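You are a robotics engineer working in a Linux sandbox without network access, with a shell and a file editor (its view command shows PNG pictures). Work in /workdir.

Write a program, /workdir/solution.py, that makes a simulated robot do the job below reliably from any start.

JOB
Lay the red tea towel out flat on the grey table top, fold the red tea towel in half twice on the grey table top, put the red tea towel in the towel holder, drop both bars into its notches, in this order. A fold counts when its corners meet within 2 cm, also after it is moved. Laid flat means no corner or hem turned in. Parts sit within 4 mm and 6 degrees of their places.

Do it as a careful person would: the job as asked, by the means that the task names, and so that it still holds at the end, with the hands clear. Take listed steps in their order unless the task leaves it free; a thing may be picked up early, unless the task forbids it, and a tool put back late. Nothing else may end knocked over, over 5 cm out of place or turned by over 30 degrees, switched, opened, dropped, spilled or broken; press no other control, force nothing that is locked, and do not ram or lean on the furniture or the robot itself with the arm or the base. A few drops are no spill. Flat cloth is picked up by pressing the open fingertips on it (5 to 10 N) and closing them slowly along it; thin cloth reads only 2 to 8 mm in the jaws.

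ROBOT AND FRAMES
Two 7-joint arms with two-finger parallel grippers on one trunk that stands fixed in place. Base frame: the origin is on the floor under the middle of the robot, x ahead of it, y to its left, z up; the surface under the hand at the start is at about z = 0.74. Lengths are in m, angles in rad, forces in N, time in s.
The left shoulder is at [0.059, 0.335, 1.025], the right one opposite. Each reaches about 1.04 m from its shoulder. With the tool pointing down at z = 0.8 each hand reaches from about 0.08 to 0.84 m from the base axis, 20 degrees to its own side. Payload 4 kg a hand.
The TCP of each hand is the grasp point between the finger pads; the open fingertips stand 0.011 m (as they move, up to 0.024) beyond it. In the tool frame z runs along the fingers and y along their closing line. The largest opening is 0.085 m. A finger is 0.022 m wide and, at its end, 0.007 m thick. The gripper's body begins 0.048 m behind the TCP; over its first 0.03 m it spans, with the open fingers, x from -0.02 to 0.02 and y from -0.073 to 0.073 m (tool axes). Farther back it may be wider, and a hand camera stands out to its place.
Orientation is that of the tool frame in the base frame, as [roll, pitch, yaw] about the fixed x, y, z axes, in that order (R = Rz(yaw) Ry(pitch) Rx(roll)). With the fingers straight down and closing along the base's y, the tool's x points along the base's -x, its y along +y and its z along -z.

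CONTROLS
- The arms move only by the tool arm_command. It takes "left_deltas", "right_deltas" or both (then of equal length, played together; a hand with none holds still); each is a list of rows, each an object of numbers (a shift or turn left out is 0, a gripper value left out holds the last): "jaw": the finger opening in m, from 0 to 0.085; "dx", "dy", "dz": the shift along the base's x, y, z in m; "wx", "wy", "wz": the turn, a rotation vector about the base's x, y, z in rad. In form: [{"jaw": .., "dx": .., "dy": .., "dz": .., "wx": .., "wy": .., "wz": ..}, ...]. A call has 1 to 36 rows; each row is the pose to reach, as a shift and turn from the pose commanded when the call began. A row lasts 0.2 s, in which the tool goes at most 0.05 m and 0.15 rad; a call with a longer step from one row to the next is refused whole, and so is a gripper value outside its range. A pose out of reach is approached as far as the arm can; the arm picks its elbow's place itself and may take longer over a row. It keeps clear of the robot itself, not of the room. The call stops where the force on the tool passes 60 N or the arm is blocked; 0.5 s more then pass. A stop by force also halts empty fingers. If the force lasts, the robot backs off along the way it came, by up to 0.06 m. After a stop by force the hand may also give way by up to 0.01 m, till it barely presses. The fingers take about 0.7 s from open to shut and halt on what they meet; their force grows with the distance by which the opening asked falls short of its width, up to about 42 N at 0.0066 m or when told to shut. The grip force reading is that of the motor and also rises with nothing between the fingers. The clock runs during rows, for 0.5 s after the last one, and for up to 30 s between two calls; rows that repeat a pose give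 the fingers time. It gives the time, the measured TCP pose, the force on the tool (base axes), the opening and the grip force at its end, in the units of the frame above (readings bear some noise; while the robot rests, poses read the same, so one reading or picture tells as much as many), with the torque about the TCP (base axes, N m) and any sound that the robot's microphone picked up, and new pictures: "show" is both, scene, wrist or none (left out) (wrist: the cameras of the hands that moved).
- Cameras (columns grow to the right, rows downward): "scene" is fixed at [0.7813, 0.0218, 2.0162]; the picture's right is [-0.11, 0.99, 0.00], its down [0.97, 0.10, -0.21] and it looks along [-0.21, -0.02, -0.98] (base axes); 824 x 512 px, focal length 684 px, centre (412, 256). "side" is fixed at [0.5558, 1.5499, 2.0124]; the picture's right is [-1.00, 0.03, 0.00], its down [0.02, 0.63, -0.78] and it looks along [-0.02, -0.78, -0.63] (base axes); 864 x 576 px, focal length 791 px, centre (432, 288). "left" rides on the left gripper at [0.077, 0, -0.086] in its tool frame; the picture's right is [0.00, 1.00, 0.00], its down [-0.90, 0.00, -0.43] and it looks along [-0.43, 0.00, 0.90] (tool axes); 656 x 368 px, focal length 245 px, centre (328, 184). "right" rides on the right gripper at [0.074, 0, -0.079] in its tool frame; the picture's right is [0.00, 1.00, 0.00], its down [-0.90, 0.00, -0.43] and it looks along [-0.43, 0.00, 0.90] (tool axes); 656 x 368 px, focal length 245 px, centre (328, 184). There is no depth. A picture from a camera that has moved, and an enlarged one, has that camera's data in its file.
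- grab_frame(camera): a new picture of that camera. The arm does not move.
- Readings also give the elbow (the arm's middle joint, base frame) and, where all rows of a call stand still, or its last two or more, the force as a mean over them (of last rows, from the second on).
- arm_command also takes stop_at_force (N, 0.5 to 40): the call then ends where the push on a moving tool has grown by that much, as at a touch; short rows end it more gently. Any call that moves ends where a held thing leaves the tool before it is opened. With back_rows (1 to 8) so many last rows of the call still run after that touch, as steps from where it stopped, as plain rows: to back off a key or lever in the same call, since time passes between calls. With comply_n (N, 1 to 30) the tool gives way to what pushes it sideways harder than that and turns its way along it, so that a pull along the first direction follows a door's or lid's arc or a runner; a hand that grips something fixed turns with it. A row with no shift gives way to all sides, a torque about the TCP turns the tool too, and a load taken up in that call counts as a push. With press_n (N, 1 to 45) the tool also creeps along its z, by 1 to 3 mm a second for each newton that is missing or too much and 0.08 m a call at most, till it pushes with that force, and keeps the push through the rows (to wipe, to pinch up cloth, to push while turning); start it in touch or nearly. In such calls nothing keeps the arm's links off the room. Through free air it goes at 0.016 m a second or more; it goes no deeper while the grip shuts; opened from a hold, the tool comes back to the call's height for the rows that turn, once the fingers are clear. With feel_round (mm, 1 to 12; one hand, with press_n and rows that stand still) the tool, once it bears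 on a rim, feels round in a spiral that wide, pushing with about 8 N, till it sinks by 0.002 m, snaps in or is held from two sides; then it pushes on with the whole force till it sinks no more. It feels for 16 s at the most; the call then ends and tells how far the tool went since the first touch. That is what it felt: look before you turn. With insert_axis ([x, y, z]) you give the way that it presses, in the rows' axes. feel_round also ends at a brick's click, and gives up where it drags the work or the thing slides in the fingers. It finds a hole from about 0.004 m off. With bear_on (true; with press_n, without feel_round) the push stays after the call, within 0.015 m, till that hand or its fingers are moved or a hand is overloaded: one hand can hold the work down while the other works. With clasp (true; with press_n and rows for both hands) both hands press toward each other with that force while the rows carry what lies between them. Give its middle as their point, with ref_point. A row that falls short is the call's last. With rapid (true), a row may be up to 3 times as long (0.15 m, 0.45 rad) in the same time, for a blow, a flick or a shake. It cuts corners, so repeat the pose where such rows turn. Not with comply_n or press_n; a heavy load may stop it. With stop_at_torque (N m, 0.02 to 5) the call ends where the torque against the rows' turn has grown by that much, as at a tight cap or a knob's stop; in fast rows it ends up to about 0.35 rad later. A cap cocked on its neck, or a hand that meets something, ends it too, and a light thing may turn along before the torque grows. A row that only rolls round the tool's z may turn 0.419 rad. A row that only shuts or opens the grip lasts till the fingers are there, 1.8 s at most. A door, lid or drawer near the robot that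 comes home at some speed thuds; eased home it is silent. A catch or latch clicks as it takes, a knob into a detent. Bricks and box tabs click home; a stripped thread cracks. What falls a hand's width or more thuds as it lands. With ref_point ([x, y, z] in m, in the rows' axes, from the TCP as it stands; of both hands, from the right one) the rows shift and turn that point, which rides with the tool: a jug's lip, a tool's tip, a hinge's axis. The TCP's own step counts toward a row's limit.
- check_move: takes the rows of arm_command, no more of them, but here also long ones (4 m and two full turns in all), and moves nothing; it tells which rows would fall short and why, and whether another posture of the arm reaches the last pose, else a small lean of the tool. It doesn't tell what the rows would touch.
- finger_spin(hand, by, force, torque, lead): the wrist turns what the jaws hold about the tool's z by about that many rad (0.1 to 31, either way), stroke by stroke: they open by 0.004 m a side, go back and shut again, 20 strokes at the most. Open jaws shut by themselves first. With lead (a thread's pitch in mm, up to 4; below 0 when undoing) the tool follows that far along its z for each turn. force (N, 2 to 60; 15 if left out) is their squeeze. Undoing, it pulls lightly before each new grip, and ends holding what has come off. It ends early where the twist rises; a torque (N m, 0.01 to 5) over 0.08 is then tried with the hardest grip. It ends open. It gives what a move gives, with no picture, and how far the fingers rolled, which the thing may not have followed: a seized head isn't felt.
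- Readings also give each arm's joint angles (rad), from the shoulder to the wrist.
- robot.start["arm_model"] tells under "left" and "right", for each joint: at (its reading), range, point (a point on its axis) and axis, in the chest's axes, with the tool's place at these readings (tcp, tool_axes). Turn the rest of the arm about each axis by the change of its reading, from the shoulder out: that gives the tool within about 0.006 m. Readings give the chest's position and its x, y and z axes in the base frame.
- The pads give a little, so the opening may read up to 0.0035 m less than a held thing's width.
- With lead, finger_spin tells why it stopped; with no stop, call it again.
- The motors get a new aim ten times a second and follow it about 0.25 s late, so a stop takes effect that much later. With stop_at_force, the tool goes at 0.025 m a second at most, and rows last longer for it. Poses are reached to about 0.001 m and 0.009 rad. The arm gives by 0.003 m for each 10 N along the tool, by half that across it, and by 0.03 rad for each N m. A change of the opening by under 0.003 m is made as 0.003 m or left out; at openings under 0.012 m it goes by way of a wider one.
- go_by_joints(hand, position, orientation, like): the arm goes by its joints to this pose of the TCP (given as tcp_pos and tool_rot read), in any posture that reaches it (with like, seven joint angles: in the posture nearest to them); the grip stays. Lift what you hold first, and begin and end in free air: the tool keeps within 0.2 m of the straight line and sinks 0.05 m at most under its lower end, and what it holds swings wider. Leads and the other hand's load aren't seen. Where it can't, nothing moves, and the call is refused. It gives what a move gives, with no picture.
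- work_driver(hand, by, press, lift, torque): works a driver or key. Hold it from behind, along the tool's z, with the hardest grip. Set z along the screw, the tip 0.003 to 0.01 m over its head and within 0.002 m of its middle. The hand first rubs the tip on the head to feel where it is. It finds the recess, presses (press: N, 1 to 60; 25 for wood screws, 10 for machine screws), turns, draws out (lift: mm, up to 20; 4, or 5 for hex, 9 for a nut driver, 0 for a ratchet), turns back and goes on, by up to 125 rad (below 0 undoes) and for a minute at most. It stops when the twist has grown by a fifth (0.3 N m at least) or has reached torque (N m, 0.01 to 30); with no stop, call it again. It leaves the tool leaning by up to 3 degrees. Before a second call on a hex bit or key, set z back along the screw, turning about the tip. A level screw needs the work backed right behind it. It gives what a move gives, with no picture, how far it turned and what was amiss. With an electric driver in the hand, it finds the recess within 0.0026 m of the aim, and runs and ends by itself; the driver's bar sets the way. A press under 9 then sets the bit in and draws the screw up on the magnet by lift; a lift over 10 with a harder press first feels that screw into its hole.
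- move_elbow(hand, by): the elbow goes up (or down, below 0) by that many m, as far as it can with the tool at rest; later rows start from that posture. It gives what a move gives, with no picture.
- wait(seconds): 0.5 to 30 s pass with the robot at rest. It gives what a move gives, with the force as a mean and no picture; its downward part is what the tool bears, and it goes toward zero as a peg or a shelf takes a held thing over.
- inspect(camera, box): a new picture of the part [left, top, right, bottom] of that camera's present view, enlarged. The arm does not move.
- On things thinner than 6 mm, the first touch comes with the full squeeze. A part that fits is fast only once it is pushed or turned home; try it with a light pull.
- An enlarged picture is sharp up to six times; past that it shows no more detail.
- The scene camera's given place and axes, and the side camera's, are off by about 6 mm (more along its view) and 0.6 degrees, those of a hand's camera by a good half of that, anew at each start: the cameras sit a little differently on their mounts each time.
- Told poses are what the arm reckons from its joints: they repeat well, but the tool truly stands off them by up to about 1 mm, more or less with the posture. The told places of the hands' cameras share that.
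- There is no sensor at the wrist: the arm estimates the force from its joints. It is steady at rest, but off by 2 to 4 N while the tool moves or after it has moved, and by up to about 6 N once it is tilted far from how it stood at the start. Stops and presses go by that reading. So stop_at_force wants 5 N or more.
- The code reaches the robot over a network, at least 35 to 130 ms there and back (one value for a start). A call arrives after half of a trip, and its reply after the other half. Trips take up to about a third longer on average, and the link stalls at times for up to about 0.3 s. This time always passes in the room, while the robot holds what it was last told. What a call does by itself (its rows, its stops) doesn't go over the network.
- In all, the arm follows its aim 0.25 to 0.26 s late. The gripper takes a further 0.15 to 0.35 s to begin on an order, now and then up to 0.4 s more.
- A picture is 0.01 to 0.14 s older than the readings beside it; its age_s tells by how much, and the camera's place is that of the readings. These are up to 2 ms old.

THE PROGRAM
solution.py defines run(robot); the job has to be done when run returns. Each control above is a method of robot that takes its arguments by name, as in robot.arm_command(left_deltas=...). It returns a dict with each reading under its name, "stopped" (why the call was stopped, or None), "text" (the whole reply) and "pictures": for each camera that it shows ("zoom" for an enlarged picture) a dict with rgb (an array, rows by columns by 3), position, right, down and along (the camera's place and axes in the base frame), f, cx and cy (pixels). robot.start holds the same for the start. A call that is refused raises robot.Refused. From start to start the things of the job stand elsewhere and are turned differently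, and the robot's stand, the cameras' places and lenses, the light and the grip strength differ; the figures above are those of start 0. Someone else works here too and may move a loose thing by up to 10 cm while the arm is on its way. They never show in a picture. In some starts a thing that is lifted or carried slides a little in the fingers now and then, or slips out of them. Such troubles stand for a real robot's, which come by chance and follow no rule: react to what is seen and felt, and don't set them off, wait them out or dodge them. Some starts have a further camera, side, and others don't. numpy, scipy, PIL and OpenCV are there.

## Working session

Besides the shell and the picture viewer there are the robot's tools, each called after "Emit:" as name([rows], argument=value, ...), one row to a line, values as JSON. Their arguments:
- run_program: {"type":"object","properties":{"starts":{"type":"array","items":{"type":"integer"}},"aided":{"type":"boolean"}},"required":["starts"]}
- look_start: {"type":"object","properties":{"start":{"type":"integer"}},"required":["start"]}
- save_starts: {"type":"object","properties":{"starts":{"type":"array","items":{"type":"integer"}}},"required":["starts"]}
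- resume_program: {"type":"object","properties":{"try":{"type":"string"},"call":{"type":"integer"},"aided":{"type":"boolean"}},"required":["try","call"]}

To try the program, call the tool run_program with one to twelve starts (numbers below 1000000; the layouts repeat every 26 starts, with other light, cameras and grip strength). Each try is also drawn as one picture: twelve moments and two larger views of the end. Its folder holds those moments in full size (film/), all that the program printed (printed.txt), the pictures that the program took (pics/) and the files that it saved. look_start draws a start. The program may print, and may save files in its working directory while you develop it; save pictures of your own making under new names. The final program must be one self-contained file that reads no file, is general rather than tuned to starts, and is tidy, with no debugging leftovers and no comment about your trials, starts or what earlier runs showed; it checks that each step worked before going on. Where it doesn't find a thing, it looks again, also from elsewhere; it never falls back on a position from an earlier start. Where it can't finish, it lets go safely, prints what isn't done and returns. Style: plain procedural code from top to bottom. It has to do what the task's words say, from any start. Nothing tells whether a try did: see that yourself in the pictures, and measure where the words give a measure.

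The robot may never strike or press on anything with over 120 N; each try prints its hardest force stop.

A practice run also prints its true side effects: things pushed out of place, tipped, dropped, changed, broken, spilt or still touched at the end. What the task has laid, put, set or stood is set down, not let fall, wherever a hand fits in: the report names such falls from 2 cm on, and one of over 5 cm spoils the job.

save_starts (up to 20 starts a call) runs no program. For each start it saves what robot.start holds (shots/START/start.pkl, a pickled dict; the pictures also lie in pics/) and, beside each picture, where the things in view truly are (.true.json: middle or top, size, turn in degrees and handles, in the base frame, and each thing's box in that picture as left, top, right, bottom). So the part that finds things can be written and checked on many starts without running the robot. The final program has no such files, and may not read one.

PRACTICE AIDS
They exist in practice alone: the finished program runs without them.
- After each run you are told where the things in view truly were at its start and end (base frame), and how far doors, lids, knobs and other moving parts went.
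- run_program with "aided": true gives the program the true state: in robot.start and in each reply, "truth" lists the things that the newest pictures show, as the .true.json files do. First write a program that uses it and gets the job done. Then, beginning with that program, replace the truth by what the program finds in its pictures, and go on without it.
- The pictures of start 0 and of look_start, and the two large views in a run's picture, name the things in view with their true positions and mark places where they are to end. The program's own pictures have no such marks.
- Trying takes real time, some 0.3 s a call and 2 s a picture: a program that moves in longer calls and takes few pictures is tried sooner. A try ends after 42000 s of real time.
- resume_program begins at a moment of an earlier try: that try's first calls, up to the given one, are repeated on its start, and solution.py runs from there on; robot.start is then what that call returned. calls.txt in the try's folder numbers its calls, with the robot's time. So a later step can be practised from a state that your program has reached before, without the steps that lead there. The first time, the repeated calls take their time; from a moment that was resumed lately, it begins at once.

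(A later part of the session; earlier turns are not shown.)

```bash
cd /workdir
python3 - <<'E'
import re,ast,glob,numpy as np
np.set_printoptions(linewidth=200,suppress=True)
for f in sorted(glob.glob('runs/053_*/log.txt'))+sorted(glob.glob('runs/030_*/log.txt')):
    L=open(f).read().split('\n')
    for i,l in enumerate(L):
        if l=='FLAT':
            def cs(j): return np.array(ast.literal_eval(re.match(r'\s*(\[\[.*?\]\])',L[j]).group(1)))
            j=max(k for k in range(i) if L[k].startswith('      '))
            flat=cs(j); box=[x for x in L[:i] if x.startswith('box')][-1]
            try:
                e=next(k for k in range(i,len(L)) if L[k]=='FOLD1' or L[k].startswith(('again','AGAIN')))
            except StopIteration: continue
            if L[e]!='FOLD1': print(f,L[e-3:e+1][0][:150],L[e][:40]); continue
            sh=max(k for k in range(i,e) if L[k].startswith('[shut]')); la=next(k for k in range(i,e) if L[k].startswith('[laid]'))
            tips=[np.array(ast.literal_eval(x)) for x in re.findall(r'[lr]:(\[.*?\])',L[sh])]; w=re.findall(r'w=([\d.]+)',L[sh]),re.findall(r'w=([\d.]+)',L[la])
            shut,laid=cs(sh+1),cs(la+1)
            print(f[5:16],box[4:50],w)
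            for pr in ((0,1),(3,2)):
                t=min(tips,key=lambda t:abs(t[1]-flat[pr[0],1])); n,fa=sorted(pr,key=lambda k:flat[k,0])
                print('    near',n,'far',fa,'flat-tip',np.round((flat[[n,fa]]-t)*1000).astype(int).tolist(),'moved x',np.round((shut[[n,fa],0]-flat[[n,fa],0])*1000),'T-L laid',np.round((laid[n]-laid[fa])*1000))
E
```

```text
053_start0/ [0.553, 0.213] 89.6 0.4929 0.3573 0.008 0.0039 (['0.0023', '0.0023'], ['0.0023', '0.0023'])
    near 0 far 1 flat-tip [[-178, -20, 2], [177, -8, -1]] moved x [ 18. -16.] T-L laid [-6. -2.  2.]
    near 3 far 2 flat-tip [[-173, 16, -1], [167, 12, 13]] moved x [ 19. -13.] T-L laid [-1. -4.  1.]
053_start13 [0.551, 0.191] 90.5 0.4912 0.3527 0.0071 0.007 (['0.0024', '0.0033'], ['0.0027', '0.0027'])
    near 0 far 1 flat-tip [[-173, 19, 4], [177, 9, 7]] moved x [29. -7.] T-L laid [13. 10.  6.]
    near 3 far 2 flat-tip [[-177, -19, -1], [171, -16, 13]] moved x [ 17. -13.] T-L laid [-1.  8.  1.]
053_start18 [0.66, 0.211] 93.1 0.4941 0.3515 0.0061 0.0054 (['0.0024', '0.0031'], ['0.0024', '0.0024'])
    near 1 far 0 flat-tip [[-174, -20, -1], [166, -5, 15]] moved x [16. -7.] T-L laid [-5. 10.  0.]
    near 2 far 3 flat-tip [[-178, 7, 2], [173, 20, 2]] moved x [ 17. -14.] T-L laid [-4.  1.  0.]
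053_start18 [0.659, 0.207] 93.6 0.4934 0.3524 0.0072 0.005 (['0.0024', '0.0027'], ['0.0024', '0.0027'])
    near 1 far 0 flat-tip [[-174, -20, -1], [166, -4, 15]] moved x [16. -7.] T-L laid [0. 9. 2.]
    near 2 far 3 flat-tip [[-177, 7, -1], [174, 25, 8]] moved x [ 16. -15.] T-L laid [-4.  0.  0.]
053_start7/ [0.55, 0.032] 90.2 0.493 0.3569 0.0058 0.0042  (['0.0024', '0.0024'], ['0.0024', '0.0024'])
    near 1 far 0 flat-tip [[-176, -17, 0], [168, -11, 13]] moved x [ 18. -12.] T-L laid [1. 3. 3.]
    near 2 far 3 flat-tip [[-177, 18, -1], [170, 0, 4]] moved x [ 16. -15.] T-L laid [-6. 11.  3.]
053_start7/ [0.553, 0.032] 90.3 0.4912 0.3564 0.0053 0.005 (['0.0028', '0.0028'], ['0.0028', '0.0028'])
    near 1 far 0 flat-tip [[-170, -12, 9], [164, -13, 16]] moved x [ 17. -10.] T-L laid [ 5. 11. 13.]
    near 2 far 3 flat-tip [[-177, 20, -1], [170, 15, 11]] moved x [ 16. -14.] T-L laid [-1.  3.  1.]
053_start9/ [0.59, -0.14] 90.0 0.494 0.355 0.0066 0.006 [0 (['0.004', '0.0025'], ['0.0025', '0.0025'])
    near 0 far 1 flat-tip [[-175, 18, 0], [175, 2, 9]] moved x [ 16. -15.] T-L laid [-5.  5.  1.]
    near 3 far 2 flat-tip [[-174, -18, -1], [172, -14, 10]] moved x [ 16. -12.] T-L laid [-2.  3.  1.]
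053_start9/ [0.594, -0.142] 90.6 0.4972 0.3575 0.0071 0.00 (['0.0025', '0.0032'], ['0.0022', '0.0029'])
    near 1 far 0 flat-tip [[-172, 10, 11], [169, 13, 14]] moved x [ 15. -12.] T-L laid [-1. -5. 13.]
    near 2 far 3 flat-tip [[-175, -17, 0], [171, -12, 11]] moved x [ 17. -14.] T-L laid [-1.  3.  4.]
030_start13 [0.555, 0.193] 89.9 0.4919 0.3556 0.0068 0.004 (['0.0033', '0.0033'], ['0.0027', '0.0027'])
    near 0 far 1 flat-tip [[-177, 18, 4], [172, 4, 6]] moved x [ 17. -14.] T-L laid [-4.  6.  4.]
    near 3 far 2 flat-tip [[-175, -15, -1], [172, -16, 10]] moved x [ 18. -13.] T-L laid [0. 5. 2.]
030_start18 [0.657, 0.212] 92.9 0.4929 0.3572 0.0075 0.007 (['0.0024', '0.0027'], ['0.0024', '0.0027'])
    near 1 far 0 flat-tip [[-175, -24, -1], [176, -2, 7]] moved x [ 17. -14.] T-L laid [-3. 16. -4.]
    near 2 far 3 flat-tip [[-176, 14, -1], [178, 11, 4]] moved x [ 33. -13.] T-L laid [27. 22. -5.]
030_start3/ [0.555, -0.239] 89.8 0.4909 0.3598 0.0063 0.00 (['0.0032', '0.0024'], ['0.0032', '0.0024'])
    near 0 far 1 flat-tip [[-178, -18, -1], [164, -11, 14]] moved x [ 18. -14.] T-L laid [-2. -2.  1.]
    near 3 far 2 flat-tip [[-173, 15, 15], [164, 14, 14]] moved x [18. -6.] T-L laid [ 3. -9. 18.]
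030_start7/ [0.554, 0.045] 87.6 0.4903 0.3538 0.0113 0.006 (['0.0024', '0.0024'], ['0.0024', '0.0024'])
    near 1 far 0 flat-tip [[-172, -18, 4], [176, -29, 8]] moved x [ 15. -15.] T-L laid [0. 9. 2.]
    near 2 far 3 flat-tip [[-175, 30, 1], [164, -2, 9]] moved x [ 27. -20.] T-L laid [ 8. 17. -5.]
030_start9/ [0.606, -0.143] 91.4 0.4938 0.3537 0.0077 0.00 (['0.0029', '0.0022'], ['0.0029', '0.0022'])
    near 0 far 1 flat-tip [[-175, 13, 9], [176, 8, 7]] moved x [ 18. -15.] T-L laid [-1.  5. 11.]
    near 3 far 2 flat-tip [[-173, -23, -1], [175, -10, 4]] moved x [ 16. -12.] T-L laid [-1.  2.  1.]
```

```bash
cd /workdir; python3 - <<'E'
import re,glob
for f in sorted(glob.glob('runs/053_*/log.txt')):
    L=open(f).read().split('\n'); out=[]
    for i,l in enumerate(L):
        if l.startswith('[shut]'):
            w=[float(x) for x in re.findall(r'w=([\d.]+)',l)]
            nxt=next((x for x in L[i+1:] if x.startswith(('[','again','AGAIN','weak'))),'')
            out.append('/'.join(f'{x*1000:.1f}' if x<.02 else '-' for x in w)+('!!' if nxt.startswith(('again','AGAIN')) else '?' if nxt.startswith('weak') else ''))
        elif l.startswith('spread'): out.append(f'[{float(l.split()[1]):.2f}]')
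        elif l in('FLAT','FOLD1','FOLD2'): out.append(l)
    print(f[5:16],*out)
E
grep -h 'grasp\|force' runs/053_start3/calls.txt | head -3; sed -n 1,12p runs/053_start3/calls.txt | cut -c1-200
```

```text
053_start0/ [0.20] 2.3/- 2.3/2.3 2.3/1.7 [0.90] [0.91] 1.7/- 1.7/2.0 2.3/2.0 [0.52] -/7.9 1.7/7.6 1.7/2.3 [0.87] 5.6/3.3 [1.01] 2.3/2.6 [1.02] 2.3/2.6 [1.02] 2.3/2.3 [1.03] FLAT 2.3/2.3 FOLD1 3.6/- 0.0/4.3!! [0.26] 3.6/- [0.13] 2.0/- [0.17] 2.6/- 2.6/2.3 2.6/1.7 [0.95] 3.3/2.3 [0.94] 3.3/2.3 [1.02] 5.9/2.0 [0.95] 3.3/2.0 [1.01] 3.3/2.3 [1.02] -/2.0 1.7/1.7 2.3/1.7 [0.53] -/2.6 2.0/2.6 2.0/2.6 [0.95] 2.6/2.6 [0.94] 7.9/2.3
053_start13 [0.19] -/2.1 2.1/2.1 2.7/2.1 [0.87] [0.87] 8.4/2.4 [1.02] 2.1/2.4 [1.02] FLAT 2.4/3.3 FOLD1 3.9/- 4.8/- 4.8/7.2 FOLD2 -/6.0
053_start18 [0.21] 2.0/- 2.0/2.4 1.4/2.4? 2.7/2.4 [0.82] [0.81] 3.7/6.8!! [0.21] 2.7/- 2.7/2.0 2.7/2.0 2.7/2.0 [0.49] -/2.0 5.1/2.0 2.4/2.4 [0.88] 2.0/2.4 [1.01] 2.4/2.4 [1.02] 2.4/2.4 [1.02] FLAT 2.4/3.1 FOLD1 4.1/- 3.1/4.8 [0.23] 4.1/- 3.7/6.1 2.0/4.1 1.7/2.7 [0.54] 2.0/- 2.0/2.4 2.0/2.7 [0.88] 2.7/2.4 [1.02] 2.7/2.4 [1.02] 2.4/3.1 [1.02] FLAT 2.4/2.7 FOLD1 4.4/- 3.1/6.8
053_start3/ [0.18] -/7.6!! [0.18] -/8.9 2.4/3.6 2.4/1.2? 2.4/2.9 [0.85] [0.85] 2.4/4.8 [1.01] 2.4/7.6!! [0.27] -/3.2 2.4/3.2 2.4/1.9 [0.74] -/1.9 1.9/1.9 2.4/1.9 [0.58] -/2.9 1.9/2.4 1.6/7.2!! [0.20] [0.20] -/1.9 2.9/1.9 2.4/1.6 [0.49] -/1.9 8.4/1.9!! [0.19] -/6.7!!
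053_start7/ [0.21] 2.4/- 2.4/2.8 2.4/2.0 [0.91] [0.90] 2.8/3.2 [1.02] 2.4/2.4 [1.03] FLAT 2.4/2.4 FOLD1 2.8/- 4.8/6.4 [0.21] 2.8/- 2.4/3.2 2.4/3.2 2.4/0.0? 2.4/2.4 [0.49] -/2.8 2.4/2.8 2.0/2.4 [0.92] 8.4/2.4 [1.02] 3.6/2.8 [1.02] 5.2/5.6!! [0.23] -/7.2 0.4/2.8? [0.23] -/2.8 2.0/2.8 2.4/2.8 [0.77] 2.4/8.4 [1.02] 6.0/2.8 [0.95] 2.4/3.6 [1.02] 2.4/2.4 [1.03] FLAT 2.8/2.8 FOLD1 3.2/- 0.4/4.0!!
053_start9/ [0.18] -/2.5 2.5/2.5 2.5/0.0? 2.5/2.9 [0.86] [0.86] 2.5/2.9 [1.02] 5.8/2.9 [1.03] FLAT 4.0/2.5 FOLD1 -/2.9 2.5/4.0 [0.27] -/3.6 7.6/3.6 2.5/2.9 6.5/2.9!! [0.26] -/2.2 2.9/1.4 2.2/1.4 [0.76] 3.2/2.5 [1.03] 4.3/2.5 [1.04] FLAT 2.5/3.2 FOLD1 -/3.2 2.9/4.3
1 7.9 s arm_command
2 11.1 s arm_command
3 15.3 s arm_command
4 17.7 s go_by_joints
5 20.7 s arm_command
6 27.3 s arm_command
7 29.0 s arm_command
8 32.2 s arm_command
9 33.6 s arm_command
10 35.9 s arm_command
11 42.5 s arm_command
12 46.1 s arm_command
```

```bash
cd /workdir; python3 - <<'E'
import cv2,glob,numpy as np
rows=[]
for s,names in ((13,(21,22,23)),(9,(22,23,24)),(9,(54,55,56)),(18,(50,51,52)),(7,(85,86,87))):
    ims=[cv2.imread(glob.glob(f'runs/053_start{s}/v{n}_*.jpg')[0]) for n in names]
    ims[1]=ims[1][150:430,150:450]
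    rows.append(np.hstack([cv2.resize(i,(int(i.shape[1]*360/i.shape[0]),360)) for i in ims]))
w=max(r.shape[1] for r in rows)
cv2.imwrite('/tmp/m.jpg',np.vstack([np.pad(r,((0,0),(0,w-r.shape[1]),(0,0))) for r in rows]))
E
```

```text
(no output)
```

View /tmp/m.jpg

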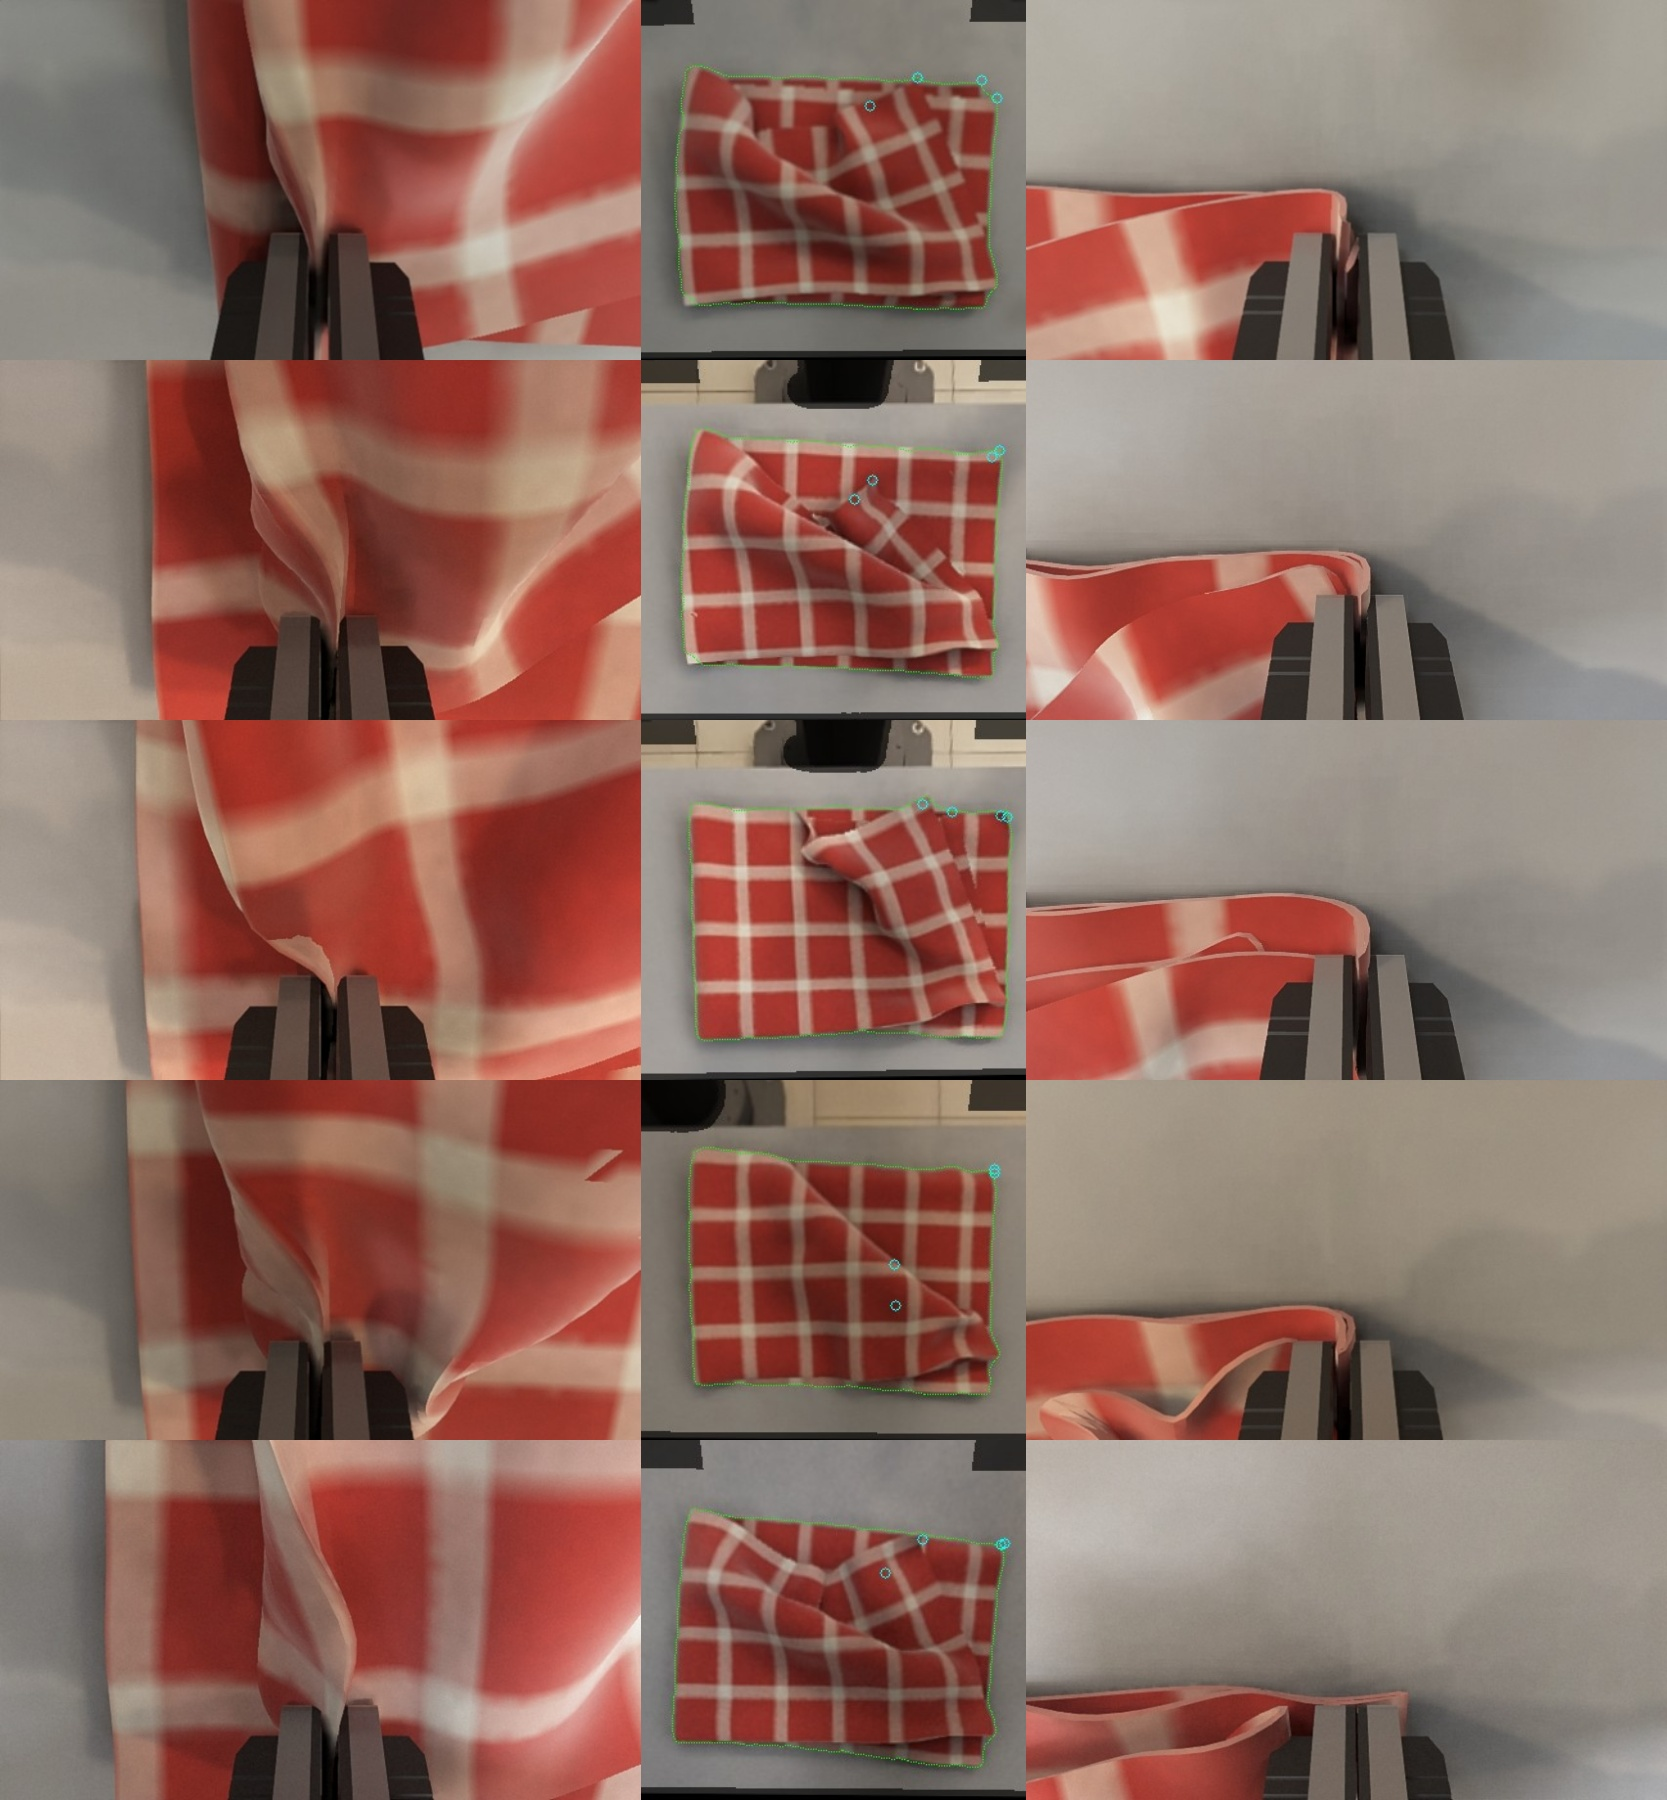

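```bash
cd /workdir; ls; wc -l *.py tools/*.py; cat solution.py
```

```text
bars.py
cloth.py
core.py
dev.py
exp.py
find.py
fold.py
main.py
pics
queue.txt
runs
shots
solution.py
start0
tools
   173 bars.py
   401 cloth.py
   530 core.py
    90 dev.py
    10 exp.py
   113 find.py
   186 fold.py
    77 main.py
     9 solution.py
    13 tools/brief.py
   312 tools/cloth_021.py
   388 tools/cloth_024.py
   394 tools/cloth_028.py
   397 tools/cloth_030.py
   407 tools/cloth_045.py
   407 tools/cloth_052.py
   263 tools/cloth_old.py
   519 tools/core_052.py
    17 tools/corners.py
    17 tools/damage.py
    38 tools/exp009.py
   120 tools/exp_049.py
    52 tools/exp_051.py
    25 tools/f1scan.py
    23 tools/f2scan.py
   116 tools/fake.py
    15 tools/fake2.py
    13 tools/flatfit.py
   108 tools/fold_021.py
   123 tools/fold_024.py
   124 tools/fold_028.py
   135 tools/fold_030.py
   121 tools/fold_042.py
   120 tools/fold_043.py
   123 tools/fold_045.py
   123 tools/fold_052.py
    30 tools/guard.py
    27 tools/ik.py
    19 tools/ikfit.py
    48 tools/main_052.py
    13 tools/mont.py
    24 tools/names.py
    13 tools/short.py
    17 tools/solution_045.py
     7 tools/solution_051.py
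     9 tools/solution_full.py
    10 tools/tbars.py
     7 tools/tbars2.py
    15 tools/tedge.py
    20 tools/tfind.py
    19 tools/tfind2.py
     5 tools/twist.py
    14 tools/viewpkl.py
  6399 total
for f in ('core','find','cloth','fold','bars','main','dev','exp'): exec(open(f'/workdir/{f}.py').read())
def run(robot):
    begin(robot)
    try:
        S['holder']=find_holder(); find_zone(robot.start['pictures']['scene'])
        stow_towel()
        drop_bars(); log('BARS')
    except (Trouble,Retry) as why: log('TROUBLE',why)
    st('end'); log('gaps',gaps(),truth_of('towel holder'),truth_of('dark wooden bar'))
```

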